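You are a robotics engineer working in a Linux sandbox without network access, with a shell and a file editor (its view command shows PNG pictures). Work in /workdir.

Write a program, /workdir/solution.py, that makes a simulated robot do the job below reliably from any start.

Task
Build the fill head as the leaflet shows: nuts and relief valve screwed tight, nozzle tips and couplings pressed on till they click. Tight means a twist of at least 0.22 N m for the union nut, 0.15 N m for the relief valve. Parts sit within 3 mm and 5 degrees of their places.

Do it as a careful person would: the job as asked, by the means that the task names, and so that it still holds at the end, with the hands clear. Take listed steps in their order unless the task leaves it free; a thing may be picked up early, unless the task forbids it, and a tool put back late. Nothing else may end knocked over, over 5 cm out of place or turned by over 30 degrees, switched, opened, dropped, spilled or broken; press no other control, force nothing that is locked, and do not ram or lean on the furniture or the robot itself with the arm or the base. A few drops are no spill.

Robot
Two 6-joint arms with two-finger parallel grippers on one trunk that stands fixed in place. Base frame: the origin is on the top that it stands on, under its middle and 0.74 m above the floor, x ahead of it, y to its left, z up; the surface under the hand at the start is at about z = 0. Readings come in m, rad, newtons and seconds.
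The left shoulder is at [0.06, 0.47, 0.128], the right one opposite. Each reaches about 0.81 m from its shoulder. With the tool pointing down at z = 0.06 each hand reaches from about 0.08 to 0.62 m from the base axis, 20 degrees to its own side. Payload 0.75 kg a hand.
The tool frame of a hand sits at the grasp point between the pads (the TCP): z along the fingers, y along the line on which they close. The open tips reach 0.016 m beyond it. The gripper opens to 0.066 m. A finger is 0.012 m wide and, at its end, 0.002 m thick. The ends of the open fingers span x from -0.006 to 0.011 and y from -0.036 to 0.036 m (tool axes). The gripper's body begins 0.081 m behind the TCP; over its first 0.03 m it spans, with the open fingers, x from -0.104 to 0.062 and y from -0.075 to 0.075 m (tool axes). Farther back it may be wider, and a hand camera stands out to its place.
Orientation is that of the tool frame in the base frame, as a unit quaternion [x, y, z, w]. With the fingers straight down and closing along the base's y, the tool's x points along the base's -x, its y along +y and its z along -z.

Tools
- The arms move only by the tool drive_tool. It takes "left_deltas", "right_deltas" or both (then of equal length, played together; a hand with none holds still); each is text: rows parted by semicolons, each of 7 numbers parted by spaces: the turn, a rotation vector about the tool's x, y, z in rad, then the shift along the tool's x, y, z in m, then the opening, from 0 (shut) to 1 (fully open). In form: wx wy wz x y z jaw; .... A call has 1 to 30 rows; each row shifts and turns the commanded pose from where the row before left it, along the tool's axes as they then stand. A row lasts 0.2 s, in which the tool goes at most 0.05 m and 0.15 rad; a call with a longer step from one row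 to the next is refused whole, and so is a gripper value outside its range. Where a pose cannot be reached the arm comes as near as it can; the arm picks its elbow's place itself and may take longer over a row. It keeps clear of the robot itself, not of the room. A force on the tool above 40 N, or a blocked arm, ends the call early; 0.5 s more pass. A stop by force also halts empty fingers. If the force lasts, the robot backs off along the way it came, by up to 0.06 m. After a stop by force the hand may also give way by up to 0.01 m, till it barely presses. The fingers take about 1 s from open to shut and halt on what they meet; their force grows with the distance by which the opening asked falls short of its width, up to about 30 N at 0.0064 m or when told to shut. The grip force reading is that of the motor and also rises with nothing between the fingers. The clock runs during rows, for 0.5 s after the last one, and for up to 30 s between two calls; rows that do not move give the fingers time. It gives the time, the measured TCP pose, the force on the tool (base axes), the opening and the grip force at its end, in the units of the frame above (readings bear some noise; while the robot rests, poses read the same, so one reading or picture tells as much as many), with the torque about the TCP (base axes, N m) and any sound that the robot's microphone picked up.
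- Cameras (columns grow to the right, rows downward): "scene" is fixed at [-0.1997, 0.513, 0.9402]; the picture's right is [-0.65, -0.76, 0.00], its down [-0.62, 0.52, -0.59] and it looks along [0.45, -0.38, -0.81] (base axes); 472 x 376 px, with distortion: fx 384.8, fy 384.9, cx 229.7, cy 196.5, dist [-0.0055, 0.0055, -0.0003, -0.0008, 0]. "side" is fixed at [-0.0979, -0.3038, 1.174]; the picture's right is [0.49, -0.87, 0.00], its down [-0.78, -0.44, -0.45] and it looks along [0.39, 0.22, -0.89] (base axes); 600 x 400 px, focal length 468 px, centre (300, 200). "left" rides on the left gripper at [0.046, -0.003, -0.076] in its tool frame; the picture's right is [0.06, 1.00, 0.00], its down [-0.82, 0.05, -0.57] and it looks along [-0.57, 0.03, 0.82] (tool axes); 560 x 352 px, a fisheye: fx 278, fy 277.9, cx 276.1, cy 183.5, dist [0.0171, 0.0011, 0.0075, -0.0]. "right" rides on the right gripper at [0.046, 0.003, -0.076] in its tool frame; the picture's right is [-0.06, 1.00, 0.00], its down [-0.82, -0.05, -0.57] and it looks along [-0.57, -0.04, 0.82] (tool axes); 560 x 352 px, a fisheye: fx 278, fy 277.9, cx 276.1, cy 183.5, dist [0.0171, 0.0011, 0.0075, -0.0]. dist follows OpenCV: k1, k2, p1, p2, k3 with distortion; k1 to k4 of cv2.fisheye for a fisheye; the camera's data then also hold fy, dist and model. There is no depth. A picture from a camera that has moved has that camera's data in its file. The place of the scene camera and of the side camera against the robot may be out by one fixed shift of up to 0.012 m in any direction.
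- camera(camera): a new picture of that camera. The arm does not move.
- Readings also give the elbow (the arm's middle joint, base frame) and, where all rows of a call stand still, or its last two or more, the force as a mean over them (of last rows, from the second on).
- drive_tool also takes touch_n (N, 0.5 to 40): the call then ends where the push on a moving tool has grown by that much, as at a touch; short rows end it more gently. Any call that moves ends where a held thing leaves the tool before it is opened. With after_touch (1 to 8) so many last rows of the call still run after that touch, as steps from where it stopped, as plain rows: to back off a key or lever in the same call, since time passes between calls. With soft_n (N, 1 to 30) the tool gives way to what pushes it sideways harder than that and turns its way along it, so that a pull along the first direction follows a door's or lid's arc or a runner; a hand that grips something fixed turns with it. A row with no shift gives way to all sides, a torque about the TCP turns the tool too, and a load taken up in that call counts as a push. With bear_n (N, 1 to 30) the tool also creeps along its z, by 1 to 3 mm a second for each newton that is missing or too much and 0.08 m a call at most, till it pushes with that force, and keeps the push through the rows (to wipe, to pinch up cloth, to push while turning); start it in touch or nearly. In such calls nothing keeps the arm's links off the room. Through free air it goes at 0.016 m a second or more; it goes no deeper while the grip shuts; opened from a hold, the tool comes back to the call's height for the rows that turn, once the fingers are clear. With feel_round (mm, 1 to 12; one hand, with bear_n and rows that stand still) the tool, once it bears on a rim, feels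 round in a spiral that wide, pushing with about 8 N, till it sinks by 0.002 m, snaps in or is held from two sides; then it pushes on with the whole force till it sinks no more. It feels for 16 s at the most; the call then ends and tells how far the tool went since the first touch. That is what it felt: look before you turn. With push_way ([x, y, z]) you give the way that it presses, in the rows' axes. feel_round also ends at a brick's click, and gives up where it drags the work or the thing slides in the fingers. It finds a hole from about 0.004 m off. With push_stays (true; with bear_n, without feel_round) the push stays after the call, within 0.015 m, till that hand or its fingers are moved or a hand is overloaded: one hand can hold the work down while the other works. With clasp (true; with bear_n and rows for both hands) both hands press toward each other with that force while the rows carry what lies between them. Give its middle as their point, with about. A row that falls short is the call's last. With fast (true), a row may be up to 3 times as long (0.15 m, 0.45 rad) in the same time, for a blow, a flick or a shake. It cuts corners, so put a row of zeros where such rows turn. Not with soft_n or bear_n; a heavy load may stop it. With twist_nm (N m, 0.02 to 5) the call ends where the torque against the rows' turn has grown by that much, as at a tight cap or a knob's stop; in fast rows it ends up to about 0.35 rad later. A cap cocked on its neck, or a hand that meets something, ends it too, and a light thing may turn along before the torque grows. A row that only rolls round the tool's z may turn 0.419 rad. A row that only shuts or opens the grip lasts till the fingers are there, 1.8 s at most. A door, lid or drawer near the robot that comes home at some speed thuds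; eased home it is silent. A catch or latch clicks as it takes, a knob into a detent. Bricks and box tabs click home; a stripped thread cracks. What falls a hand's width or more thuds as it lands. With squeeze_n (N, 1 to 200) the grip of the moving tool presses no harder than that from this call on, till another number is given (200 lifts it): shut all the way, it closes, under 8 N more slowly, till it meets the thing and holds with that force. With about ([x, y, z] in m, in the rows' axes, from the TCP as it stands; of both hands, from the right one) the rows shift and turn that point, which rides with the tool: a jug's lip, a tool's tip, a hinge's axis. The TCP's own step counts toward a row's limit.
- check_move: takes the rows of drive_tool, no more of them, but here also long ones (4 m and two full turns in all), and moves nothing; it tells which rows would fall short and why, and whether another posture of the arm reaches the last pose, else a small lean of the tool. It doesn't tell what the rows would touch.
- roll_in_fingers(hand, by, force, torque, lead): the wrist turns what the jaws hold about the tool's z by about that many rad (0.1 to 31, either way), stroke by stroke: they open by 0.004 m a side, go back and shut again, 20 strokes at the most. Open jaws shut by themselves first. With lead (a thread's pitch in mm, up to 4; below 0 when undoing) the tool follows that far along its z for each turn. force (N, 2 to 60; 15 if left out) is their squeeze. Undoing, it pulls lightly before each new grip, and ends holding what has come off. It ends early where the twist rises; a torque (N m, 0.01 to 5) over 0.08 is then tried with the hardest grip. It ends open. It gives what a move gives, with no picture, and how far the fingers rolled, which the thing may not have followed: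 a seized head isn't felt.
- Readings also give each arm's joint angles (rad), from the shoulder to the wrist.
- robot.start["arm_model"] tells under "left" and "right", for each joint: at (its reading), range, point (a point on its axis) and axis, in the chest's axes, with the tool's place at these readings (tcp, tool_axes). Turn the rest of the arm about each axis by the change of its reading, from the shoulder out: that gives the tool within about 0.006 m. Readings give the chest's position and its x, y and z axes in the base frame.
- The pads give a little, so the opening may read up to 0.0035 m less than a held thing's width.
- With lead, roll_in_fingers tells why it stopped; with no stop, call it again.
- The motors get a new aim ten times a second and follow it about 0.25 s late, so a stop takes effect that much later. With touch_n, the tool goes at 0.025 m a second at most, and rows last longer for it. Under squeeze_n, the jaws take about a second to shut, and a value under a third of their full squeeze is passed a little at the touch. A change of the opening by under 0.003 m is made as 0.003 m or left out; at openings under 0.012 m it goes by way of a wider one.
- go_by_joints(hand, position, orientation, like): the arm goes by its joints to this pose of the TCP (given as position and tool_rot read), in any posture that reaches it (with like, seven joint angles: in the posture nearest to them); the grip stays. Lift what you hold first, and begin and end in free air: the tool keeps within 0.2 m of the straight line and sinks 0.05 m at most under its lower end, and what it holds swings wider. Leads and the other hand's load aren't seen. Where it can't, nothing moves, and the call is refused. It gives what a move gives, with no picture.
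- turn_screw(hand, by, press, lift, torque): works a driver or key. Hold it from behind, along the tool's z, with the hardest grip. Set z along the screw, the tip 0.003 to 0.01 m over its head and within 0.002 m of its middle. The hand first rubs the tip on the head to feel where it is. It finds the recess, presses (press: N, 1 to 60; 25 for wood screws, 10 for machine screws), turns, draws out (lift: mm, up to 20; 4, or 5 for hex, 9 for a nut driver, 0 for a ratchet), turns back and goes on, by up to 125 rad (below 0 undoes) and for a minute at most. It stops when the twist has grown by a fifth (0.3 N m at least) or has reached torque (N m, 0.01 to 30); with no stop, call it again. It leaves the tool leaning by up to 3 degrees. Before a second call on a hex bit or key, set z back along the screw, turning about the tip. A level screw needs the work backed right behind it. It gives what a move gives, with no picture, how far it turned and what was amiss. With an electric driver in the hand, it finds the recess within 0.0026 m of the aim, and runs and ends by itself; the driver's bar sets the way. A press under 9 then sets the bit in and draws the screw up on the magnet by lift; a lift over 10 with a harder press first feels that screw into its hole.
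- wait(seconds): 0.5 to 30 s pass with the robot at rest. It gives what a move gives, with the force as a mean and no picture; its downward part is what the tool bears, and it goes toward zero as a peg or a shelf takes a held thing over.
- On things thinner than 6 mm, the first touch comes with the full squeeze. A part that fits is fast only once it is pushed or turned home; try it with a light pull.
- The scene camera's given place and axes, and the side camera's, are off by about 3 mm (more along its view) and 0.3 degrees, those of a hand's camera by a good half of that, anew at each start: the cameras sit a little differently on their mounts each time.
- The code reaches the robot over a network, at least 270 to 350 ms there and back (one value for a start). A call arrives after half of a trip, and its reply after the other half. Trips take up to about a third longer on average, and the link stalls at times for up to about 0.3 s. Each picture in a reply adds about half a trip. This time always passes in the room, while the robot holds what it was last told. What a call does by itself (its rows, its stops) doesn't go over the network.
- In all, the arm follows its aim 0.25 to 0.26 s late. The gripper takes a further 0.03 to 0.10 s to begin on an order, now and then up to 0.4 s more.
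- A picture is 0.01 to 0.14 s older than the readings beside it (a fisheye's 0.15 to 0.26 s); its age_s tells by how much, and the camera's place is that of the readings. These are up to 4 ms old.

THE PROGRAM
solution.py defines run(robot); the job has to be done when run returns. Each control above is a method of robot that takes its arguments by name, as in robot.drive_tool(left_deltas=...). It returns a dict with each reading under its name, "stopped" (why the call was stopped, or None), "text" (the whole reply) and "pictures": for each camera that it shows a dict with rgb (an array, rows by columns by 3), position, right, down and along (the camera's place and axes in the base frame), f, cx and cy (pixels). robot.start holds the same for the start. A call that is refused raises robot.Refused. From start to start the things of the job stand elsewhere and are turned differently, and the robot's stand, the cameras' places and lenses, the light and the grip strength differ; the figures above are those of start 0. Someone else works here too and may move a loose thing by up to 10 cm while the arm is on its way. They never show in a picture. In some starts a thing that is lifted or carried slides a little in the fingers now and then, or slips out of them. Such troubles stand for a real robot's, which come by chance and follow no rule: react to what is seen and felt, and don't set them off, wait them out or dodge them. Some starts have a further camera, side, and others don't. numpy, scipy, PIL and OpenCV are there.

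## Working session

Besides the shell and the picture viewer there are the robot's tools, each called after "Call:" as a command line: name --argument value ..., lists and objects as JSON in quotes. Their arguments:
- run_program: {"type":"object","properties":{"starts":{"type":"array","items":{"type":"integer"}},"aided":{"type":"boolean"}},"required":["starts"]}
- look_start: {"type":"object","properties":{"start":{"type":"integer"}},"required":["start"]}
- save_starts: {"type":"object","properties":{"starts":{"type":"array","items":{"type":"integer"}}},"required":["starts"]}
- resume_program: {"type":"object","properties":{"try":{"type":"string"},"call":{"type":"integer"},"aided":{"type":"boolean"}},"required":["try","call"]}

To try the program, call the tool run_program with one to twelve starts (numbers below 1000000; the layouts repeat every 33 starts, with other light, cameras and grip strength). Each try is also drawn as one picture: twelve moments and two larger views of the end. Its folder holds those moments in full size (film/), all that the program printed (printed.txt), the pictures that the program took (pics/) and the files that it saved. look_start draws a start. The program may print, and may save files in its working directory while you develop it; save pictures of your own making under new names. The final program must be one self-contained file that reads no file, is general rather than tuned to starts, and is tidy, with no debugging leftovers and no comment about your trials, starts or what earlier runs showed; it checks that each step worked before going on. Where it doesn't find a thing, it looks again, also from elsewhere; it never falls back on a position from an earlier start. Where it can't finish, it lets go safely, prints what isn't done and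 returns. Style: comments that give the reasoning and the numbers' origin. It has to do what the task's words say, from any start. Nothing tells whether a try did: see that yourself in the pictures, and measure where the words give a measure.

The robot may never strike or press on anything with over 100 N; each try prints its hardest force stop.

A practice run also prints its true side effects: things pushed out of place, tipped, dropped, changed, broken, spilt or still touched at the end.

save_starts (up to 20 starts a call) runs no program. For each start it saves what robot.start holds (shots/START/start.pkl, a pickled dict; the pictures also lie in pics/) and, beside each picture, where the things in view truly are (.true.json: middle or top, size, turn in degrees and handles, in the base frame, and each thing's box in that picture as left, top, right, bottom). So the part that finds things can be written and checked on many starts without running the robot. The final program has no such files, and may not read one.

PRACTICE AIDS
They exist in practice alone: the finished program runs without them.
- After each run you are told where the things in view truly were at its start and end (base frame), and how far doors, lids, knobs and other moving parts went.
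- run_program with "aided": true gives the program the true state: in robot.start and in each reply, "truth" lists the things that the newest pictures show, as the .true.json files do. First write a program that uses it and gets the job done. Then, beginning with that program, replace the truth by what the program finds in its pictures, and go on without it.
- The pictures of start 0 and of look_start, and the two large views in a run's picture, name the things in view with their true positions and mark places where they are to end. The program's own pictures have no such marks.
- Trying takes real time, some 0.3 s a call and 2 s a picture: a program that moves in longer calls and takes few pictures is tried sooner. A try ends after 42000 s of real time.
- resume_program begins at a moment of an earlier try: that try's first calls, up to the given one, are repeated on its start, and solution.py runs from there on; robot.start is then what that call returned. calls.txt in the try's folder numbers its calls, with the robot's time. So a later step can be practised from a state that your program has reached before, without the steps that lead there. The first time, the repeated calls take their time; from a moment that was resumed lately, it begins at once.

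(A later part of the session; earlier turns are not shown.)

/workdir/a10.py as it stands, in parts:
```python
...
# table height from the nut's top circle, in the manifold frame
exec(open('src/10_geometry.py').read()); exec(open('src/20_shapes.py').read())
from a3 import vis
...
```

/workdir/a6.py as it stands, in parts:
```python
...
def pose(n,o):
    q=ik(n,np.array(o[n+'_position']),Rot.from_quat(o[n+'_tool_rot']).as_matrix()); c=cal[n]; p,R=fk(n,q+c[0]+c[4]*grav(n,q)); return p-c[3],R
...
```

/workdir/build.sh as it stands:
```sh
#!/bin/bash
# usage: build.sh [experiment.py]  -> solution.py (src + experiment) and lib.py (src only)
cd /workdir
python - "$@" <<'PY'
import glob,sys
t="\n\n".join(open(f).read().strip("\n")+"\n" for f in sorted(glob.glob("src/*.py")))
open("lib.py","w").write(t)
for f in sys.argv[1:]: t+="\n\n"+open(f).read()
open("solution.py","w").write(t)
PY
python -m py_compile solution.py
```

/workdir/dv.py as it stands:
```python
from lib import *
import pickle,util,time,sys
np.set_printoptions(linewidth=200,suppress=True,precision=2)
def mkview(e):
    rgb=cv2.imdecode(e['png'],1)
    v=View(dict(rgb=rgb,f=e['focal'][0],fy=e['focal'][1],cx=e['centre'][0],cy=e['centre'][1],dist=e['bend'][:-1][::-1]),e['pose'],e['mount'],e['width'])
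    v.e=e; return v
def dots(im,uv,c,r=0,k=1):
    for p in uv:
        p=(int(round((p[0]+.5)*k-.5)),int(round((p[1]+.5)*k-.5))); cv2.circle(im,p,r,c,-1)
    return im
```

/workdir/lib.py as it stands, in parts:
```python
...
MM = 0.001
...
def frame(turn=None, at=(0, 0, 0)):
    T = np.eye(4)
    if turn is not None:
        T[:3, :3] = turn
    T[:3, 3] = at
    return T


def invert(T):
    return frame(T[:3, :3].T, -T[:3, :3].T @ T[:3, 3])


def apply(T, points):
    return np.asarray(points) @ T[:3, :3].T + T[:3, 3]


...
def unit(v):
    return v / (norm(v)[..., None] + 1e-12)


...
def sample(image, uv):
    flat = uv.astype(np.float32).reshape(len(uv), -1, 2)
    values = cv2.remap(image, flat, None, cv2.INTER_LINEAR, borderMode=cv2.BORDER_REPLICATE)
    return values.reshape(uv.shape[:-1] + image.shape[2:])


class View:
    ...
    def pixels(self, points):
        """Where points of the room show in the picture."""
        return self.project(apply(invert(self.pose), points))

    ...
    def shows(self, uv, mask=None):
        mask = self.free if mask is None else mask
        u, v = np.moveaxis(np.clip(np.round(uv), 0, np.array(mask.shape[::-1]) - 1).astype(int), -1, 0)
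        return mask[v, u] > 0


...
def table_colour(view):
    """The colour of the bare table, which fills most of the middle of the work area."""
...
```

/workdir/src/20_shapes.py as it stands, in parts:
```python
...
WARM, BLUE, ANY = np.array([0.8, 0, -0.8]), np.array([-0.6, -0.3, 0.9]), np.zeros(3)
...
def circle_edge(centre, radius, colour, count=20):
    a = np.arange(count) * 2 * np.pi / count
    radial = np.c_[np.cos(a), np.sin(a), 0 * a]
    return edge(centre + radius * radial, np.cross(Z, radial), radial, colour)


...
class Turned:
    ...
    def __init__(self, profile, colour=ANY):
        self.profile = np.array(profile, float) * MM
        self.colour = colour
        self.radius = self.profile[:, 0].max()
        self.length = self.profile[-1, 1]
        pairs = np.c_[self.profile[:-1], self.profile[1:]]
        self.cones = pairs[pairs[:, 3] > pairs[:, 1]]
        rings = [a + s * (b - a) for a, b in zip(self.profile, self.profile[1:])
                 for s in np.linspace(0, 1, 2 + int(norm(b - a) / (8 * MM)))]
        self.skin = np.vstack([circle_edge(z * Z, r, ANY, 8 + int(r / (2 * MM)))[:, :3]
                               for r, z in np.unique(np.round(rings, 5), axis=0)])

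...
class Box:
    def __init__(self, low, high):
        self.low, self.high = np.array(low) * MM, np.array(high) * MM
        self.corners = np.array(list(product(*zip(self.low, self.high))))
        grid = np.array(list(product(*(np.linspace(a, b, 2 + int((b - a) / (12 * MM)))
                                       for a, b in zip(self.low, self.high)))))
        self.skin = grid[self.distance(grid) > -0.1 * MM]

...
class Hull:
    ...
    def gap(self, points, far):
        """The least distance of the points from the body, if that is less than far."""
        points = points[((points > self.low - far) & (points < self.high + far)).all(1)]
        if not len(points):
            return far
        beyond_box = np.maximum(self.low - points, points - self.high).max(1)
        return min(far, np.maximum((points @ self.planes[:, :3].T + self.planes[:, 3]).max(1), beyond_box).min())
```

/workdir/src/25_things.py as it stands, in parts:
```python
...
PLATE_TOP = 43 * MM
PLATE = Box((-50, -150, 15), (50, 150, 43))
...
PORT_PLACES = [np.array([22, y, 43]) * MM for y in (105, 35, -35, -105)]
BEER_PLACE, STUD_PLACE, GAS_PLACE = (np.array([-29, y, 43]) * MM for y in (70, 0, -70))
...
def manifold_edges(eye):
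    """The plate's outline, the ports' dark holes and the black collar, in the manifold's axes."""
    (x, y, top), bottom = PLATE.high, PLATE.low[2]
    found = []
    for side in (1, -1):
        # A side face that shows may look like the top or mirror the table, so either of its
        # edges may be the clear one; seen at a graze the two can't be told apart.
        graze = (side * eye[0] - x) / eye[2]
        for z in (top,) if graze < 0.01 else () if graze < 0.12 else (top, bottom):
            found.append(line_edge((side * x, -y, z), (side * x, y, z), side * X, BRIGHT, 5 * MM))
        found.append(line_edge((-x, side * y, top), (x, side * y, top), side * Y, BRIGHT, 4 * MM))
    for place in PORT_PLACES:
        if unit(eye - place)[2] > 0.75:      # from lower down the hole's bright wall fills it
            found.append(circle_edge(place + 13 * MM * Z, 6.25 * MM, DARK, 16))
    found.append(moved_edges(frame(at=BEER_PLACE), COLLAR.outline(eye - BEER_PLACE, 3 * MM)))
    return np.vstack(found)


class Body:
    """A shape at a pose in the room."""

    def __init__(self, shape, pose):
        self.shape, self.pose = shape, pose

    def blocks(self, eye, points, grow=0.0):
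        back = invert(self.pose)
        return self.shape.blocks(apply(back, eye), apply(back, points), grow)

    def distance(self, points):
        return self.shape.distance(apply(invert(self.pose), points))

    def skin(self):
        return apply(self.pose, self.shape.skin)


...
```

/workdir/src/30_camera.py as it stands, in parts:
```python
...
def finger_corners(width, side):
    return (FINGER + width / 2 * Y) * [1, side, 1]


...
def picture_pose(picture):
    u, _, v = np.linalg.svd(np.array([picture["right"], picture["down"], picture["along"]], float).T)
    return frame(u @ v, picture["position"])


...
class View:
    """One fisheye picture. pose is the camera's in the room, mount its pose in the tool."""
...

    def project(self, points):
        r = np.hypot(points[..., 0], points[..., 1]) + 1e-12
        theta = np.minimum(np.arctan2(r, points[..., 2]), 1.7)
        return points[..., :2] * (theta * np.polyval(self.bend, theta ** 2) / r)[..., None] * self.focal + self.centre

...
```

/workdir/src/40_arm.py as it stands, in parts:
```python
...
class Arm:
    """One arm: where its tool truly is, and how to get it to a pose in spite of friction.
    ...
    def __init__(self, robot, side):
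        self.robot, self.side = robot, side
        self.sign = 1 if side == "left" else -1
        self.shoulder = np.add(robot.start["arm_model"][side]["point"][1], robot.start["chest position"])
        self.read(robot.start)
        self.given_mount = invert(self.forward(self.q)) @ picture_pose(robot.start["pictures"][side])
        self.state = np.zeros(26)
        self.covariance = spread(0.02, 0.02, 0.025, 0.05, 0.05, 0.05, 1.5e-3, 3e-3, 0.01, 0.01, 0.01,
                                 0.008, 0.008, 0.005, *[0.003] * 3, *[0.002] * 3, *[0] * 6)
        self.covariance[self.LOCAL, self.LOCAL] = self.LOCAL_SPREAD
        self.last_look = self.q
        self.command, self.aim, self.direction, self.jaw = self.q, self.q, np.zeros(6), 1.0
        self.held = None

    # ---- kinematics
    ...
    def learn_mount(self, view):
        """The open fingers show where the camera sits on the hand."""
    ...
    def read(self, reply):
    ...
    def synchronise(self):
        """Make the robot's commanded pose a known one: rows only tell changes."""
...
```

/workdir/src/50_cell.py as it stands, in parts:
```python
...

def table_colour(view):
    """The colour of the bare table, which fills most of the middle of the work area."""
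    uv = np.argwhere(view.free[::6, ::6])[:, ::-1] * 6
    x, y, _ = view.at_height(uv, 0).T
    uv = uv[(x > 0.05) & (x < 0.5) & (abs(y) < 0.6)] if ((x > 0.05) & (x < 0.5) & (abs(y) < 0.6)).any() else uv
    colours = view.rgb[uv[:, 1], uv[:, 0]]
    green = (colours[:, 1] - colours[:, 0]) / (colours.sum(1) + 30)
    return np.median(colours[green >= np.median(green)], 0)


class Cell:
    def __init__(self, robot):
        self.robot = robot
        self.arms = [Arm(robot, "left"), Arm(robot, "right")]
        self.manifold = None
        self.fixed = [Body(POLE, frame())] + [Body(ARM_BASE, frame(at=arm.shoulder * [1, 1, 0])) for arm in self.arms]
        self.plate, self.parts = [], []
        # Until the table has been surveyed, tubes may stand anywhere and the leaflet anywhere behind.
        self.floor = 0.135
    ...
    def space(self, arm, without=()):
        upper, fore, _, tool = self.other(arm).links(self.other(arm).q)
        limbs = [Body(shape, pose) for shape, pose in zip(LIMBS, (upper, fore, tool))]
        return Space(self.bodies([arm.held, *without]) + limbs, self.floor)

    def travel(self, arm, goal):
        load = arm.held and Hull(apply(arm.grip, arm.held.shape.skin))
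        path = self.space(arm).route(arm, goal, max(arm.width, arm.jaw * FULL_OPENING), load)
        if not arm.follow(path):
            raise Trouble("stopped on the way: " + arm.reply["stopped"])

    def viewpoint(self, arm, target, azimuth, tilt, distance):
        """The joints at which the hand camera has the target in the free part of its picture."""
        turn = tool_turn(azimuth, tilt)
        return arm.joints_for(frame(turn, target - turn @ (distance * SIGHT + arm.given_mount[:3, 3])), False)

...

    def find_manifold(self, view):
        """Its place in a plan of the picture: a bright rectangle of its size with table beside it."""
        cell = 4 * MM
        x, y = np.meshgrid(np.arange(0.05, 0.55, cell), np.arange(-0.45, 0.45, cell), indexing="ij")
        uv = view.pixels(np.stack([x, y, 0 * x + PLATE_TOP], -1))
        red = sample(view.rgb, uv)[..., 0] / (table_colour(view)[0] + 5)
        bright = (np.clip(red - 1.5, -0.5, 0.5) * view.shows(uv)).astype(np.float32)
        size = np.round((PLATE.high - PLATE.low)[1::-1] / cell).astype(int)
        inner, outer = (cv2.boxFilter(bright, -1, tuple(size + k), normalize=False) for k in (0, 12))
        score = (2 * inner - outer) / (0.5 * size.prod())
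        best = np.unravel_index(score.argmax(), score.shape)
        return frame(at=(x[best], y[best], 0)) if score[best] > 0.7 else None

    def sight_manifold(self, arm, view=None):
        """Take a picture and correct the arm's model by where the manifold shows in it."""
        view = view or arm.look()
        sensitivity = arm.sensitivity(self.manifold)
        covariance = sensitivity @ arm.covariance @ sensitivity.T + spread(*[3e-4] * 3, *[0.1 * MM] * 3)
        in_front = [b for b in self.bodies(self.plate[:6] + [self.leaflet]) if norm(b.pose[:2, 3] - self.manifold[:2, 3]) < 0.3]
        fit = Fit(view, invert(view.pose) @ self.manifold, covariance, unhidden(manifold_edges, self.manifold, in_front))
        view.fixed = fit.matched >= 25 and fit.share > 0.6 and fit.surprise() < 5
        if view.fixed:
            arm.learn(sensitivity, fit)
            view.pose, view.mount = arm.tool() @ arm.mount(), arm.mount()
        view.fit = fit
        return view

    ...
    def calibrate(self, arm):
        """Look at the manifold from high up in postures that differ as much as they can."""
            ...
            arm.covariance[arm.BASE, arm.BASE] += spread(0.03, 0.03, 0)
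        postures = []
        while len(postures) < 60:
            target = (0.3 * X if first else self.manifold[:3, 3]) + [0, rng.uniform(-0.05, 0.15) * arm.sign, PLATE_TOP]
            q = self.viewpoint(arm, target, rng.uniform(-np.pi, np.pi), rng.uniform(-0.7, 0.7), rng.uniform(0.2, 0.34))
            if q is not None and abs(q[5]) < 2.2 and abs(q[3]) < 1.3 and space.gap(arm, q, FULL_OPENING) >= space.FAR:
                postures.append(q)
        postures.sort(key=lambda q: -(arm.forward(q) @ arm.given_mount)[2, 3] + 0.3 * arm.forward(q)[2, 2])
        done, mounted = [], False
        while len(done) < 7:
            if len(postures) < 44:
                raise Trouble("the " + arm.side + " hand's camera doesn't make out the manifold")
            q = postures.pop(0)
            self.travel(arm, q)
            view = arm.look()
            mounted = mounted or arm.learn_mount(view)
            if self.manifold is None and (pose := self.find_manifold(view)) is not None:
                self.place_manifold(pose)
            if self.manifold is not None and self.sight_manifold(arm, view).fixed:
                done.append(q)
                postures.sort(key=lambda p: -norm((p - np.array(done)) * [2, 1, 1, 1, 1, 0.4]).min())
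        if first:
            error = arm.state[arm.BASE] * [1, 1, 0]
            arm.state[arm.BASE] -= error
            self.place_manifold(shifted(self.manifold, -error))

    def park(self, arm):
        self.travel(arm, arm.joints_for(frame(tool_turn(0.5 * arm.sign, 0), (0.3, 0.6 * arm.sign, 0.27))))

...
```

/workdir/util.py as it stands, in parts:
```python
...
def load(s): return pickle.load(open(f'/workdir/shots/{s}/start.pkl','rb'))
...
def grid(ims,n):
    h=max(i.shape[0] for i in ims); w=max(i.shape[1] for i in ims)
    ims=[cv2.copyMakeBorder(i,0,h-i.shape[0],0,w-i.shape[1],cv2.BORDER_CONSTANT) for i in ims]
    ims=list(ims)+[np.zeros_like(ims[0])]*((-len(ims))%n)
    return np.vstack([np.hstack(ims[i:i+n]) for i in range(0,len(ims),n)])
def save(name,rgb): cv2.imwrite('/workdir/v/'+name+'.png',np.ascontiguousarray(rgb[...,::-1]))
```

Call:
run_program --starts '[0,1,2,3]'

```text
start 0: the program ran to its end; ended at 247 s after 106 calls; force stops 0; side effects: none; picture: runs/009_start0/film.png
truly, at the start (base frame, m): fill tube middle [0.319, 0.345, 0.066], turned -92.0 degrees; can bell middle [0.364, -0.358, 0.015], turned 137.0 degrees; fill tube middle [0.318, 0.3, 0.066], turned -92.0 degrees; can bell middle [0.578, -0.431, 0.015], turned -54.0 degrees; fill tube middle [0.316, 0.256, 0.066], turned -92.0 degrees; can bell middle [0.346, -0.628, 0.015], turned -25.0 degrees; fill tube middle [0.314, 0.211, 0.066], turned -92.0 degrees; can bell middle [0.146, -0.215, 0.015], turned 42.0 degrees; union nut middle [0.078, 0.276, 0.009], turned -59.0 degrees; nozzle tip middle [0.31, -0.492, 0.009], turned -25.0 degrees; union nut middle [0.428, 0.018, 0.009], turned -163.0 degrees; nozzle tip middle [0.421, -0.251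, 0.009], turned -155.0 degrees; union nut middle [0.587, 0.28, 0.009], turned 36.0 degrees; nozzle tip middle [0.25, -0.299, 0.009], turned -113.0 degrees; union nut middle [0.459, 0.182, 0.009], turned -136.0 degrees; nozzle tip middle [0.476, -0.373, 0.009], turned -123.0 degrees
truly, at the end (base frame, m): fill tube middle [0.319, 0.345, 0.066], turned -92.0 degrees; can bell middle [0.364, -0.358, 0.015], turned 137.0 degrees; fill tube middle [0.318, 0.3, 0.066], turned -92.0 degrees; can bell middle [0.578, -0.431, 0.015], turned -54.0 degrees; fill tube middle [0.316, 0.256, 0.066], turned -92.0 degrees; can bell middle [0.346, -0.628, 0.015], turned -25.0 degrees; fill tube middle [0.314, 0.211, 0.066], turned -92.0 degrees; can bell middle [0.146, -0.215, 0.015], turned 42.0 degrees; union nut middle [0.078, 0.276, 0.009], turned -59.0 degrees; nozzle tip middle [0.31, -0.492, 0.009], turned -25.0 degrees; union nut middle [0.428, 0.018, 0.009], turned -163.0 degrees; nozzle tip middle [0.421, -0.251, 0.009], turned -155.0 degrees; union nut middle [0.587, 0.28, 0.009], turned 36.0 degrees; nozzle tip middle [0.25, -0.299, 0.009], turned -113.0 degrees; union nut middle [0.459, 0.182, 0.009], turned -136.0 degrees; nozzle tip middle [0.476, -0.373, 0.009], turned -123.0 degrees
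left 174/1.00/1.8/32.6 82/0.80/1.4/4.3 242/0.94/1.4/1.5 187/0.99/0.7/1.1 251/1.00/1.1/1.7 172/0.98/0.8/0.9 147/1.00/0.9/0.7
right 177/1.00/1.2/6.2 211/0.85/1.4/4.1 190/0.77/0.5/0.9 228/1.00/0.6/0.5 147/0.88/0.9/1.1 97/1.00/0.5/0.6 154/0.88/0.9/0.9
[ 0.31 -0.08  0.  ] 247.1

start 1: the program ran to its end; ended at 241 s after 105 calls; force stops 0; side effects: none; picture: runs/009_start1/film.png
truly, at the start (base frame, m): fill tube middle [0.394, 0.243, 0.066], turned -83.0 degrees; can bell middle [0.497, -0.078, 0.015], turned -26.0 degrees; fill tube middle [0.4, 0.198, 0.066], turned -83.0 degrees; can bell middle [0.624, -0.383, 0.015], turned 72.0 degrees; fill tube middle [0.405, 0.153, 0.066], turned -83.0 degrees; can bell middle [0.195, -0.282, 0.015], turned 90.0 degrees; fill tube middle [0.411, 0.109, 0.066], turned -83.0 degrees; can bell middle [0.418, -0.443, 0.015], turned -29.0 degrees; union nut middle [0.337, 0.364, 0.009], turned 98.0 degrees; nozzle tip middle [0.401, -0.279, 0.009], turned 45.0 degrees; union nut middle [0.224, -0.039, 0.009], turned -154.0 degrees; nozzle tip middle [0.202, -0.456, 0.009], turned -120.0 degrees; union nut middle [0.479, 0.016, 0.009], turned -5.0 degrees; nozzle tip middle [0.094, -0.283, 0.009], turned 106.0 degrees; union nut middle [0.285, 0.25, 0.009], turned -71.0 degrees; nozzle tip middle [0.595, -0.314, 0.009], turned -84.0 degrees
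truly, at the end (base frame, m): fill tube middle [0.394, 0.243, 0.066], turned -83.0 degrees; can bell middle [0.497, -0.078, 0.015], turned -26.0 degrees; fill tube middle [0.4, 0.198, 0.066], turned -83.0 degrees; can bell middle [0.624, -0.383, 0.015], turned 72.0 degrees; fill tube middle [0.405, 0.153, 0.066], turned -83.0 degrees; can bell middle [0.195, -0.282, 0.015], turned 90.0 degrees; fill tube middle [0.411, 0.109, 0.066], turned -83.0 degrees; can bell middle [0.418, -0.443, 0.015], turned -29.0 degrees; union nut middle [0.337, 0.364, 0.009], turned 98.0 degrees; nozzle tip middle [0.401, -0.279, 0.009], turned 45.0 degrees; union nut middle [0.224, -0.039, 0.009], turned -154.0 degrees; nozzle tip middle [0.202, -0.456, 0.009], turned -120.0 degrees; union nut middle [0.479, 0.016, 0.009], turned -5.0 degrees; nozzle tip middle [0.094, -0.283, 0.009], turned 106.0 degrees; union nut middle [0.285, 0.25, 0.009], turned -71.0 degrees; nozzle tip middle [0.595, -0.314, 0.009], turned -84.0 degrees
left 214/1.00/1.1/20.1 156/0.92/1.2/2.1 111/0.97/1.3/2.1 274/0.99/1.0/1.1 226/1.00/0.7/0.9 126/0.99/1.6/1.5 146/0.99/0.9/0.5
right 228/0.94/2.3/13.2 158/0.71/1.0/4.0 123/0.77/1.1/2.0 151/0.96/2.1/2.2 170/0.90/1.4/1.1 146/0.93/1.5/2.1 92/0.99/1.0/1.0
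[ 0.31 -0.08  0.  ] 241.1

start 2: the program crashed; ended at 89 s after 39 calls; force stops 0; side effects: none; picture: runs/009_start2/film.png
truly, at the start (base frame, m): fill tube middle [0.297, 0.315, 0.066], turned -73.0 degrees; can bell middle [0.505, -0.102, 0.015], turned -71.0 degrees; fill tube middle [0.31, 0.273, 0.066], turned -73.0 degrees; can bell middle [0.254, -0.508, 0.015], turned -115.0 degrees; fill tube middle [0.323, 0.23, 0.066], turned -73.0 degrees; can bell middle [0.232, -0.421, 0.015], turned 64.0 degrees; fill tube middle [0.337, 0.187, 0.066], turned -73.0 degrees; can bell middle [0.544, -0.538, 0.015], turned 27.0 degrees; union nut middle [0.217, -0.03, 0.009], turned -2.0 degrees; nozzle tip middle [0.395, -0.311, 0.009], turned -60.0 degrees; union nut middle [0.377, -0.015, 0.009], turned 69.0 degrees; nozzle tip middle [0.398, -0.192, 0.009], turned -15.0 degrees; union nut middle [0.42, 0.08, 0.009], turned -43.0 degrees; nozzle tip middle [0.284, -0.322, 0.009], turned -157.0 degrees; union nut middle [0.562, 0.271, 0.009], turned -47.0 degrees; nozzle tip middle [0.324, -0.477, 0.009], turned -99.0 degrees
truly, at the end (base frame, m): fill tube middle [0.297, 0.315, 0.066], turned -73.0 degrees; can bell middle [0.505, -0.102, 0.015], turned -71.0 degrees; fill tube middle [0.31, 0.273, 0.066], turned -73.0 degrees; can bell middle [0.254, -0.508, 0.015], turned -115.0 degrees; fill tube middle [0.323, 0.23, 0.066], turned -73.0 degrees; can bell middle [0.232, -0.421, 0.015], turned 64.0 degrees; fill tube middle [0.337, 0.187, 0.066], turned -73.0 degrees; can bell middle [0.544, -0.538, 0.015], turned 27.0 degrees; union nut middle [0.217, -0.03, 0.009], turned -2.0 degrees; nozzle tip middle [0.395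, -0.311, 0.009], turned -60.0 degrees; union nut middle [0.377, -0.015, 0.009], turned 69.0 degrees; nozzle tip middle [0.398, -0.192, 0.009], turned -15.0 degrees; union nut middle [0.42, 0.08, 0.009], turned -43.0 degrees; nozzle tip middle [0.284, -0.322, 0.009], turned -157.0 degrees; union nut middle [0.562, 0.271, 0.009], turned -47.0 degrees; nozzle tip middle [0.324, -0.477, 0.009], turned -99.0 degrees
Traceback (most recent call last):
  File "solution.py", line 966, in run
    out = []; cell.calibrate(arm); print(arm.side, ' '.join(out))
              ~~~~~~~~~~~~~~^^^^^
  File "solution.py", line 916, in calibrate
    raise Trouble("the " + arm.side + " hand's camera doesn't make out the manifold")
<run_path>.Trouble: the left hand's camera doesn't make out the manifold

start 3: the program ran to its end; ended at 233 s after 106 calls; force stops 0; side effects: none; picture: runs/009_start3/film.png
truly, at the start (base frame, m): fill tube middle [0.271, 0.404, 0.066], turned -55.0 degrees; can bell middle [0.334, -0.272, 0.015], turned 2.0 degrees; fill tube middle [0.297, 0.367, 0.066], turned -55.0 degrees; can bell middle [0.46, -0.369, 0.015], turned -5.0 degrees; fill tube middle [0.322, 0.329, 0.066], turned -55.0 degrees; can bell middle [0.41, -0.04, 0.015], turned 29.0 degrees; fill tube middle [0.348, 0.292, 0.066], turned -55.0 degrees; can bell middle [0.578, -0.209, 0.015], turned 25.0 degrees; union nut middle [0.129, 0.009, 0.009], turned 180.0 degrees; nozzle tip middle [0.131, -0.138, 0.009], turned -81.0 degrees; union nut middle [0.435, 0.228, 0.009], turned -121.0 degrees; nozzle tip middle [0.192, -0.126, 0.009], turned 73.0 degrees; union nut middle [0.403, 0.037, 0.009], turned -120.0 degrees; nozzle tip middle [0.538, -0.322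, 0.009], turned 169.0 degrees; union nut middle [0.444, 0.373, 0.009], turned 77.0 degrees; nozzle tip middle [0.463, -0.431, 0.009], turned 34.0 degrees
truly, at the end (base frame, m): fill tube middle [0.271, 0.404, 0.066], turned -55.0 degrees; can bell middle [0.334, -0.272, 0.015], turned 2.0 degrees; fill tube middle [0.297, 0.367, 0.066], turned -55.0 degrees; can bell middle [0.46, -0.369, 0.015], turned -5.0 degrees; fill tube middle [0.322, 0.329, 0.066], turned -55.0 degrees; can bell middle [0.41, -0.04, 0.015], turned 29.0 degrees; fill tube middle [0.348, 0.292, 0.066], turned -55.0 degrees; can bell middle [0.578, -0.209, 0.015], turned 25.0 degrees; union nut middle [0.129, 0.009, 0.009], turned 180.0 degrees; nozzle tip middle [0.131, -0.138, 0.009], turned -81.0 degrees; union nut middle [0.435, 0.228, 0.009], turned -121.0 degrees; nozzle tip middle [0.192, -0.126, 0.009], turned 73.0 degrees; union nut middle [0.403, 0.037, 0.009], turned -120.0 degrees; nozzle tip middle [0.538, -0.322, 0.009], turned 169.0 degrees; union nut middle [0.444, 0.373, 0.009], turned 77.0 degrees; nozzle tip middle [0.463, -0.431, 0.009], turned 34.0 degrees
left 249/1.00/2.1/25.9 198/0.87/1.2/5.1 115/0.98/1.5/1.0 242/1.00/1.4/1.3 209/0.99/1.3/1.2 211/0.99/1.3/1.3 222/1.00/0.5/0.5
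right 154/0.97/1.8/15.2 128/0.81/1.9/3.7 122/0.97/2.1/5.5 180/0.89/1.3/1.8 209/1.00/0.6/0.4 123/1.00/0.8/0.7 152/0.89/0.8/0.6
[0.32 0.02 0.  ] 233.0
```

```bash
cd /workdir && ls runs/009_start2/pics | head -4; python -c "
from dv import *
import glob
f=sorted(glob.glob('runs/009_start2/pics/*left.png'))
util.save('m',util.grid([cv2.imread(x)[...,::-1] for x in f[1:5]],2))
# mosaics
out=[]
for s in (0,1,3):
  D=pickle.load(open(f'runs/009_start{s}/log.pkl','rb')); print(D['manifold'][:3,3]*1e3)
  x,y=np.meshgrid(np.arange(0.74,-0.1,-0.002),np.arange(0.8,-0.8,-0.002),indexing='ij'); P=np.stack([x,y,0*x+0.009],-1)
  best=np.zeros(x.shape); im=np.zeros(x.shape+(3,),np.uint8); cnt=np.zeros(x.shape)
  for e in D['log']:
    v=mkview(e); uv=v.pixels(P); w=unit(v.pose[:3,3]-P)[...,2]*v.shows(uv); m=w>best; best[m]=w[m]; im[m]=sample(v.rgb,uv)[m]; cnt+=w>0.7
  out.append(im)
out.append(cv2.applyColorMap(np.clip(cnt*25,0,255).astype(np.uint8),cv2.COLORMAP_JET)[...,::-1])
util.save('m1',util.grid(out,2))
"
```

```text
000_left.json
000_left.png
000_right.json
000_right.png
[313.97 -81.54   0.  ]
[311.1  -77.27   0.  ]
[324.31  21.09   0.  ]
```

View /workdir/v/m.png

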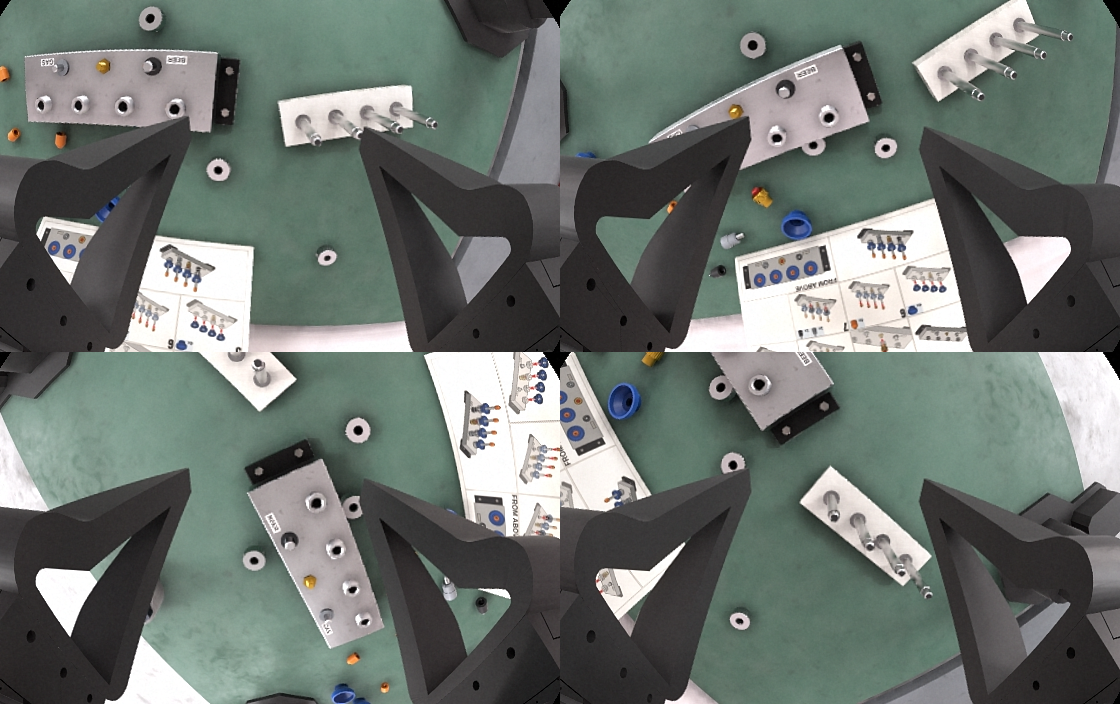

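View /workdir/v/m1.png

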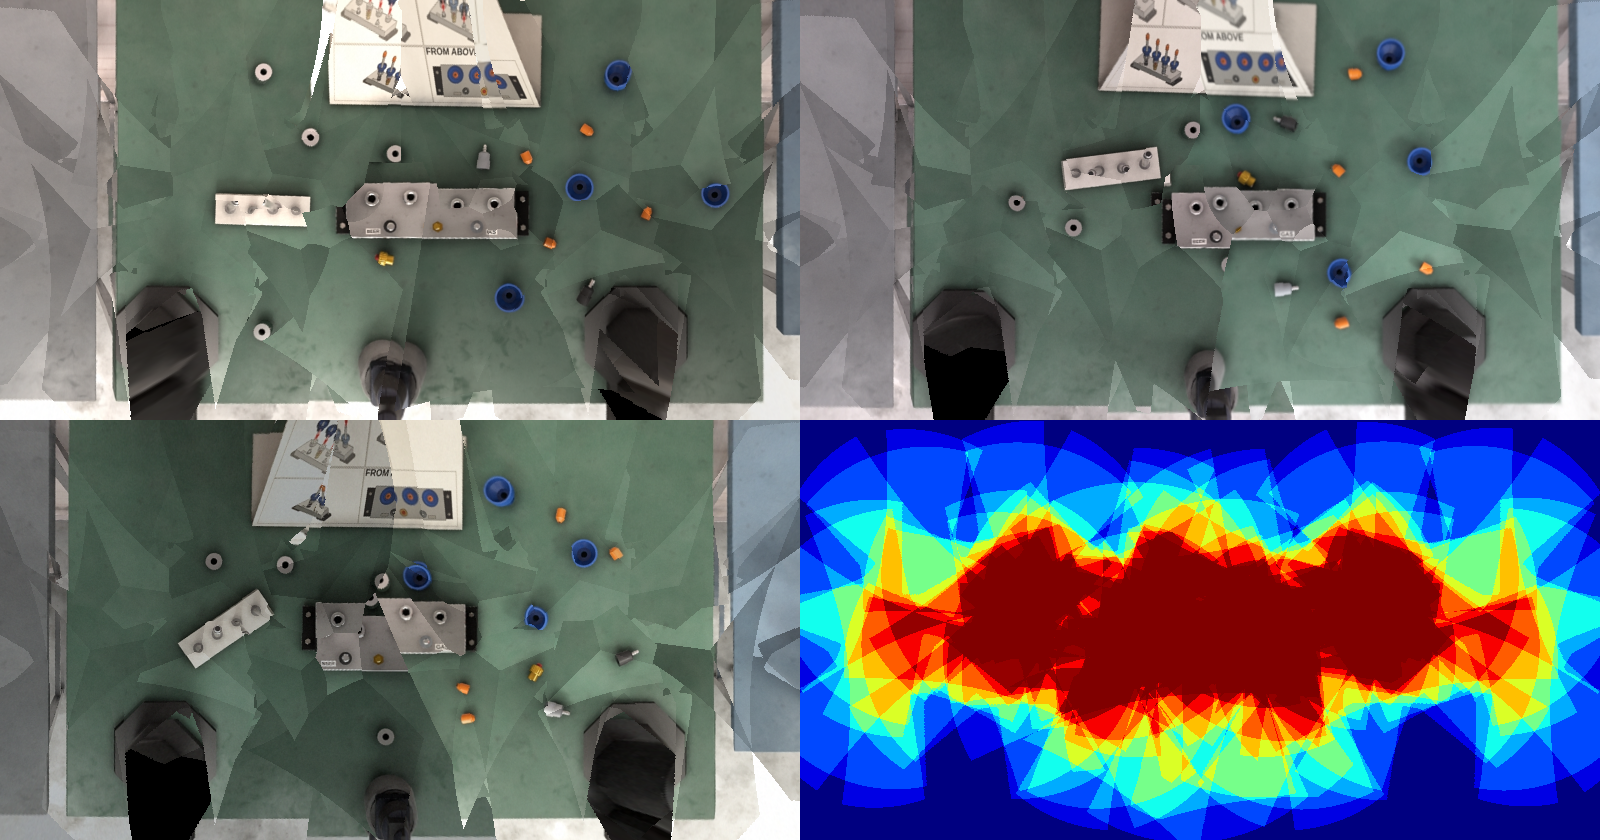

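```bash
cd /workdir && head -c 900 runs/009_start0/calls.txt; tail -n 3 runs/009_start0/calls.txt | cut -c1-200; python -c "
from dv import *
ims=[]
for s in range(40):
  st=util.load(s)
  for c in ('left','right'):
    im=st['pictures'][c]['rgb'].astype(np.float32); t=im[10:110,100:460].reshape(-1,3); g=np.log((t[:,1]+8)/(t[:,0]+8)); b=np.log((t[:,1]+8)/(t[:,2]+8)); m=g>0.1
    f=im[260:340,20:80].reshape(-1,3).mean(0)
    ims.append([np.median(t[m,1]),np.median(g[m]),np.percentile(g[m],3),np.median(b[m]),np.percentile(b[m],3),np.log((f[1]+8)/(f[0]+8)),np.log((f[1]+8)/(f[2]+8))])
print(np.percentile(ims,[0,10,50,90,100],axis=0))
"
```

```text
1 1.4 s go_by_joints
2 2.5 s go_by_joints
3 4.5 s drive_tool
4 7.7 s drive_tool
5 8.1 s camera
6 11.7 s drive_tool
7 12.0 s camera
8 18.2 s drive_tool
9 18.5 s camera
10 23.2 s drive_tool
11 23.5 s camera
12 27.6 s drive_tool
13 28.0 s camera
14 35.1 s drive_tool
15 37.6 s drive_tool
16 37.9 s camera
17 42.6 s drive_tool
18 43.0 s camera
19 47.9 s drive_tool
20 48.3 s camera
21 52.7 s drive_tool
22 53.0 s camera
23 57.5 s drive_tool
24 57.8 s camera
25 59.9 s drive_tool
26 60.4 s camera
27 65.0 s drive_tool
28 65.3 s camera
29 69.8 s drive_tool
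30 70.2 s camera
31 72.4 s drive_tool
32 72.7 s camera
33 78.2 s drive_tool
34 78.7 s camera
35 83.9 s drive_tool
36 84.2 s camera
37 87.3 s drive_tool
38 87.7 s camera
39 92.2 s drive_tool
40 92.5 s camera
41 96.9 s drive_tool
42 97.3 s camera
43 99.4 s drive_tool
44 99.8 s camera
45 104.2 s drive_tool
46 104.7 s camera
47 109.2 s drive_tool
48 1104 243.3 s drive_tool
105 243.7 s camera
106 247.1 s drive_tool
[[ 72.     0.12   0.1    0.02  -0.61  -0.1   -0.07]
 [ 85.9    0.15   0.11   0.08  -0.51  -0.07  -0.03]
 [105.     0.21   0.14   0.13   0.07  -0.02   0.02]
 [135.1    0.25   0.18   0.16   0.14   0.03   0.06]
 [152.     0.29   0.2    0.2    0.18   0.12   0.11]]
```

```bash
cd /workdir && python -c "
from dv import *
for s in (0,1,3):
  D=pickle.load(open(f'runs/009_start{s}/log.pkl','rb'))
  for side in ('left','right'):
    R=[]
    for e in D['log']:
      if e['side']!=side: continue
      v=mkview(e); c=table_colour(v); f=v.rgb[260:340,20:80].reshape(-1,3).mean(0)
      R.append([c[1],np.log((c[1]+8)/(c[0]+8)),np.log((c[1]+8)/(c[2]+8)),f[1],np.log((f[1]+8)/(f[0]+8)),np.log((f[1]+8)/(f[2]+8))])
    print(s,side,np.min(R,0),np.max(R,0))
"
```

```text
0 left [91.    0.15  0.14 45.31 -0.11  0.04] [133.     0.18   0.16  93.14  -0.     0.08]
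0 right [69.    0.15  0.13 35.65 -0.34 -0.02] [111.     0.18   0.16 122.77   0.08   0.32]
1 left [86.    0.15  0.1  36.94 -0.13 -0.03] [116.     0.2    0.12  81.8    0.01   0.04]
1 right [104.     0.21   0.1   40.55  -0.27  -0.08] [154.     0.24   0.12 121.21   0.12   0.21]
3 left [59.    0.2   0.13 21.15 -0.07  0.02] [101.     0.25   0.16  59.09   0.03   0.07]
3 right [89.    0.18  0.14 30.95 -0.08 -0.01] [148.     0.22   0.17 107.63   0.08   0.11]
```

```bash
cd /workdir && cat > x_dev.py <<'EOF'
import pickle, time, os, glob, traceback
np.set_printoptions(linewidth=200, suppress=True, precision=2)
LOG = []
def keep(view, arm, tag, **more):
    LOG.append(dict(tag=tag, side=arm.side, png=cv2.imencode('.png', view.rgb.astype(np.uint8))[1], pose=view.pose, mount=view.mount,
                    width=arm.width, focal=view.focal, centre=view.centre, bend=view.bend, q=arm.q, n=arm.robot.n, tint=getattr(arm, 'table_tint', None), **more))
class Proxy:
    def __init__(self, robot, n=0): self.r, self.n, self.start, self.Refused = robot, n, robot.start, robot.Refused
    def __getattr__(self, name):
        f = getattr(self.r, name)
        def call(**k):
            self.n += 1
            return f(**k)
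        return call
def checkpoint(cell, tag):
    names = {id(v): k for k, v in globals().items() if isinstance(v, (type, Turned, Box, Hull)) or type(v).__name__ == 'Kind'}
    class P(pickle.Pickler):
        def persistent_id(self, o): return 'ROBOT' if isinstance(o, Proxy) else names.get(id(o))
    with open('ck_%04d_%s.pkl' % (cell.robot.n, tag), 'wb') as f: P(f).dump(cell)
def restore(robot, run, n):
    robot.n = n
    class U(pickle.Unpickler):
        def persistent_load(self, k): return robot if k == 'ROBOT' else globals()[k]
    return U(open(glob.glob('/workdir/runs/%s/ck_%04d_*' % (run, n))[0], 'rb')).load()
def dump(cell):
    pickle.dump(dict(log=LOG, manifold=cell.manifold), open('log.pkl', 'wb'))
EOF
python - <<'EOF'
p='src/30_camera.py'; t=open(p).read()
a=t.index("        for side in (1, -1):\n            self.blank("); b=t.index("    def project(")
t=t[:a]+'''        for side in (1, -1):
            self.blank(self.cover([apply(pose @ invert(mount), finger_corners(width, side))]))

    def cover(self, pieces):
        """The pixels that these convex bodies, each given by corners in the room, cover."""
        mask = np.zeros_like(self.lit)
        for corners in pieces:
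            if len(corners) < 20:       # the lens bends long edges
                s = np.linspace(0, 0.5, 5)[:, None, None, None]
                corners = (corners[:, None] * s + corners * (1 - s)).reshape(-1, 3)
            cv2.fillConvexPoly(mask, cv2.convexHull(np.round(8 * self.pixels(corners)).astype(np.int32)), 1, shift=3)
        return mask

    def blank(self, mask, margin=2):
        self.free[cv2.dilate(mask, np.ones((2 * margin + 1,) * 2, np.uint8)) > 0] = 0

    def tint(self):
        """How much greener than red, and than blue, each pixel is, whatever its brightness."""
        level = np.log(cv2.GaussianBlur(self.rgb, (0, 0), 0.7) + 8)
        return level[..., 1:2] - level[..., ::2]

    def foreign(self, table_tint):
        """0 where a pixel has the table's green, 1 where it is grey or of another colour."""
        return np.clip(((table_tint - self.tint()) / [0.2, 0.3]).max(-1), 0, 1)

'''+t[b:]
open(p,'w').write(t)
p='src/20_shapes.py'; t=open(p).read()
t=t.replace("""        rings = [a + s""","""        self.pieces = [np.vstack([circle_edge(z * Z, r, ANY)[:, :3] for r, z in cone.reshape(2, 2)]) for cone in self.cones]
        rings = [a + s""")
t=t.replace("""        grid = np.array(list(""","""        self.pieces = [self.corners]
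        grid = np.array(list(""")
open(p,'w').write(t)
p='src/25_things.py'; t=open(p).read()
t=t.replace("""    def skin(self):""","""    def pieces(self):
        return [apply(self.pose, piece) for piece in self.shape.pieces]

    def skin(self):""")
open(p,'w').write(t)
p='src/50_cell.py'; t=open(p).read()
a=t.index("def table_colour"); b=t.index("class Cell")
t=t[:a]+'''def table_tint(view):
    """The tint of the bare table, which fills most of a picture taken from high up."""
    tint = view.tint()[(view.free > 0) & (view.rgb[..., 1] > 40)]
    tint = tint[tint[:, 1] > -0.1]
    return np.median(tint[tint[:, 0] > np.percentile(tint[:, 0], 90) - 0.1], 0)


'''+t[b:]
a=t.index("    def find_manifold"); b=t.index("    def sight_manifold")
t=t[:a]+'''    def find_manifold(self, arm, view):
        """Its place in a plan of the picture: a grey rectangle of its size with table beside it."""
        step = 4 * MM
        x, y = np.meshgrid(np.arange(0.1, 0.48, step), np.arange(-0.45, 0.45, step), indexing="ij")
        uv = view.pixels(np.stack([x, y, 0 * x + PLATE_TOP], -1))
        grey = sample(view.foreign(arm.table_tint).astype(np.float32), uv) * (sample(view.rgb, uv)[..., 0] > 55)
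        vote = ((2 * grey - 1) * view.shows(uv)).astype(np.float32)
        size = np.round((PLATE.high - PLATE.low)[1::-1] / step).astype(int)
        inner, outer = (cv2.boxFilter(vote, -1, tuple(size + k), normalize=False) for k in (0, 12))
        score = (2 * inner - outer) / size.prod()
        best = np.unravel_index(score.argmax(), score.shape)
        return frame(at=(x[best], y[best], 0)) if score[best] > 0.85 else None

'''+t[b:]
t=t.replace("self.find_manifold(view)","self.find_manifold(arm, view)")
t=t.replace("done, mounted = [], False","done, tints, mounted = [], [], False")
t=t.replace("""            mounted = mounted or arm.learn_mount(view)
""","""            mounted = mounted or arm.learn_mount(view)
            tints.append(table_tint(view))
            arm.table_tint = np.median(tints, 0)
""")
open(p,'w').write(t)
p='src/40_arm.py'; t=open(p).read()
t=t.replace("        self.held = None\n","        self.held, self.table_tint = None, None\n")
open(p,'w').write(t)
EOF
cat > x_close.py <<'EOF'
def run(robot):
    robot = Proxy(robot); cell = Cell(robot); L, R = cell.arms
    try:
        for arm in cell.arms: arm.synchronise()
        cell.park(R)
        for arm in cell.arms:
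            cell.calibrate(arm); cell.park(arm)
        checkpoint(cell, 'cal'); print(robot.n, cell.manifold[:3, 3] * 1e3)
        cell.floor = 0.035
        cell.parts = [Body(Box((-30, -95, 0), (30, 95, 125)), frame(at=(0.317, 0.278, 0)))]
        M = cell.manifold[:3, 3]
        for arm, name, p, views in [
            (L, 'tube', (0.319, 0.345, 0.075), [(0, 0.5), (-0.5, 0.6), (0.6, 0.4), (-0.3, 0.2), (-1.2, 0.3)]),
            (L, 'nut', (0.459, 0.182, 0.009), [(-0.6, -0.3), (-0.6, 0.2), (0.2, 0.5), (-1.5, 0.6)]),
            (L, 'valve', (0.222, 0.03, 0.013), [(-1.2, -0.3), (0, -0.3), (-2, 0.), (-0.3, 0.4), (-1.5, 0.5)]),
            (L, 'port', M + PORT_PLACES[0] + 0.008 * Z, [(-1.2, 0.4), (-0.6, 0.7), (0, 0.6), (-1, -0.2)]),
            (L, 'beer', M + BEER_PLACE + 0.01 * Z, [(-1.2, 0.4), (-0.6, 0.7), (0, 0.6)]),
            (R, 'stud', M + STUD_PLACE + 0.01 * Z, [(1.2, 0.4), (0.6, 0.7), (0, 0.6)]),
            (R, 'gas', M + GAS_PLACE + 0.01 * Z, [(1.2, 0.4), (0.6, 0.7), (0, 0.6)]),
            (R, 'grey', (0.425, -0.167, 0.013), [(0.7, -0.3), (0, -0.3), (1.5, 0.3), (0, 0.5)]),
            (R, 'tip', (0.476, -0.373, 0.009), [(0.3, -0.3), (1.5, -0.2), (1.0, 0.6), (-0.5, 0.5), (-1.5, 0.5)]),
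            (R, 'bell', (0.364, -0.358, 0.015), [(0.3, -0.3), (0.3, 0.3), (0, 0.8), (1.2, 0.8), (-1, 0.6)]),
            (R, 'black', (0.16, -0.375, 0.013), [(1.5, -0.3), (2.5, -0.3), (-2.5, 0.0), (3.1, 0.2)])]:
            if name == 'stud': cell.park(L)
            for az, tilt in views:
                for d in np.arange(0.11, 0.25, 0.01):
                    q = cell.viewpoint(arm, np.array(p), az, tilt, d)
                    if q is not None and cell.space(arm).gap(arm, q, 0.066) > 0.012: break
                else:
                    print('no view', name, az, tilt); continue
                cell.travel(arm, q); v = cell.sight_manifold(arm); keep(v, arm, name, fixed=v.fixed, p=p)
        cell.park(R)
    finally:
        dump(cell)
EOF
./build.sh x_dev.py x_close.py && python -c "
from dv import *
import json,glob
class A: pass
for s in range(4):
  for f in sorted(glob.glob(f'runs/009_start{s}/pics/*left.json'))[1:4]:
    p=json.load(open(f)); p['rgb']=cv2.imread(f[:-4]+'png')[...,::-1]; st=util.load(s)
    class R: start=st
    a=Arm(R,'left'); v=View(p,picture_pose(p),a.given_mount,0.066); a.table_tint=table_tint(v); m=Cell.find_manifold(None,a,v)
    print(s,a.table_tint,None if m is None else m[:3,3]*1e3)
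"
```

```text
0 [0.16 0.15] [316. -42.   0.]
0 [0.16 0.15] None
0 [0.15 0.14] [324. -78.   0.]
1 [0.18 0.11] [296. -90.   0.]
1 [0.17 0.11] None
1 [0.12 0.08] [304. -86.   0.]
2 [0.2 0.1] [ 296. -110.    0.]
2 [0.2 0.1] [296. -78.   0.]
2 [0.18 0.09] [296. -98.   0.]
3 [0.21 0.14] [288.  38.   0.]
3 [0.21 0.14] [292.  66.   0.]
3 [0.16 0.11] [292.  10.   0.]
```

Call:
run_program --starts '[0]'

```text
start 0: the program ran to its end; ended at 249 s after 102 calls; force stops 0; side effects: none; picture: runs/010_start0/film.png
truly, at the start (base frame, m): fill tube middle [0.319, 0.345, 0.066], turned -92.0 degrees; can bell middle [0.364, -0.358, 0.015], turned 137.0 degrees; fill tube middle [0.318, 0.3, 0.066], turned -92.0 degrees; can bell middle [0.578, -0.431, 0.015], turned -54.0 degrees; fill tube middle [0.316, 0.256, 0.066], turned -92.0 degrees; can bell middle [0.346, -0.628, 0.015], turned -25.0 degrees; fill tube middle [0.314, 0.211, 0.066], turned -92.0 degrees; can bell middle [0.146, -0.215, 0.015], turned 42.0 degrees; union nut middle [0.078, 0.276, 0.009], turned -59.0 degrees; nozzle tip middle [0.31, -0.492, 0.009], turned -25.0 degrees; union nut middle [0.428, 0.018, 0.009], turned -163.0 degrees; nozzle tip middle [0.421, -0.251, 0.009], turned -155.0 degrees; union nut middle [0.587, 0.28, 0.009], turned 36.0 degrees; nozzle tip middle [0.25, -0.299, 0.009], turned -113.0 degrees; union nut middle [0.459, 0.182, 0.009], turned -136.0 degrees; nozzle tip middle [0.476, -0.373, 0.009], turned -123.0 degrees
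truly, at the end (base frame, m): fill tube middle [0.319, 0.345, 0.066], turned -92.0 degrees; can bell middle [0.364, -0.358, 0.015], turned 137.0 degrees; fill tube middle [0.318, 0.3, 0.066], turned -92.0 degrees; can bell middle [0.578, -0.431, 0.015], turned -54.0 degrees; fill tube middle [0.316, 0.256, 0.066], turned -92.0 degrees; can bell middle [0.346, -0.628, 0.015], turned -25.0 degrees; fill tube middle [0.314, 0.211, 0.066], turned -92.0 degrees; can bell middle [0.146, -0.215, 0.015], turned 42.0 degrees; union nut middle [0.078, 0.276, 0.009], turned -59.0 degrees; nozzle tip middle [0.31, -0.492, 0.009], turned -25.0 degrees; union nut middle [0.428, 0.018, 0.009], turned -163.0 degrees; nozzle tip middle [0.421, -0.251, 0.009], turned -155.0 degrees; union nut middle [0.587, 0.28, 0.009], turned 36.0 degrees; nozzle tip middle [0.25, -0.299, 0.009], turned -113.0 degrees; union nut middle [0.459, 0.182, 0.009], turned -136.0 degrees; nozzle tip middle [0.476, -0.373, 0.009], turned -123.0 degrees
34 [313.99 -81.03   0.  ]
no view nut -0.6 -0.3
no view nut -0.6 0.2
no view nut 0.2 0.5
no view nut -1.5 0.6
no view grey 0.7 -0.3
no view grey 0 -0.3
no view grey 1.5 0.3
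no view tip 0.3 -0.3
no view tip 1.5 -0.2
no view tip -1.5 0.5
no view bell 0.3 -0.3
no view black -2.5 0.0
```

```bash
cd /workdir && cat >> dv.py <<'EOF'
def rect(v,o,ex,ey,xr,yr,k=6,ticks=True):
    """picture resampled on the plane o+x*ex+y*ey (mm ranges), k px/mm, y up"""
    x,y=np.meshgrid(np.arange(xr[0],xr[1],1/k),np.arange(yr[1],yr[0],-1/k))
    uv=v.pixels(o+(x[...,None]*ex+y[...,None]*ey)*1e-3).astype(np.float32)
    im=np.clip(cv2.remap(v.rgb,uv,None,cv2.INTER_CUBIC),0,255).astype(np.uint8)
    if ticks:
        for a in range(-200,200,5):
            for b in range(-200,200,5):
                u,w=int((a-xr[0])*k),int((yr[1]-b)*k)
                if 0<=u<im.shape[1]-1 and 0<=w<im.shape[0]-1: im[w:w+2,u:u+2]=(255,0,255) if a%10 or b%10 else (255,255,0) if a and b else (255,0,0)
    return im
EOF
python -c "
from dv import *
D=pickle.load(open('runs/010_start0/log.pkl','rb')); print([(i,e['tag'],int(e['fixed'])) for i,e in enumerate(D['log'])])
util.save('m',util.grid([mkview(e).rgb.astype(np.uint8)[:260,130:430] for e in D['log'][:5]],5))
ims=[]
for e in D['log']:
  if e['tag'] in('port','beer','stud','gas'):
    v=mkview(e); p=np.array(e['p']); p[2]=0.043; d=unit((p-v.pose[:3,3])*[1,1,0])
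    if unit(v.pose[:3,3]-p)[2]<0.8: ims.append(rect(v,p,np.cross(d,Z),Z,(-18,18),(-15,40)))
util.save('m1',util.grid(ims,7))
"
```

```text
[(0, 'tube', 0), (1, 'tube', 1), (2, 'tube', 0), (3, 'tube', 0), (4, 'tube', 1), (5, 'valve', 1), (6, 'valve', 1), (7, 'valve', 1), (8, 'valve', 1), (9, 'valve', 1), (10, 'port', 1), (11, 'port', 1), (12, 'port', 1), (13, 'port', 1), (14, 'beer', 1), (15, 'beer', 1), (16, 'beer', 1), (17, 'stud', 1), (18, 'stud', 1), (19, 'stud', 1), (20, 'gas', 1), (21, 'gas', 1), (22, 'gas', 1), (23, 'grey', 1), (24, 'tip', 0), (25, 'tip', 0), (26, 'bell', 0), (27, 'bell', 0), (28, 'bell', 1), (29, 'bell', 0), (30, 'black', 0), (31, 'black', 1), (32, 'black', 0)]
```

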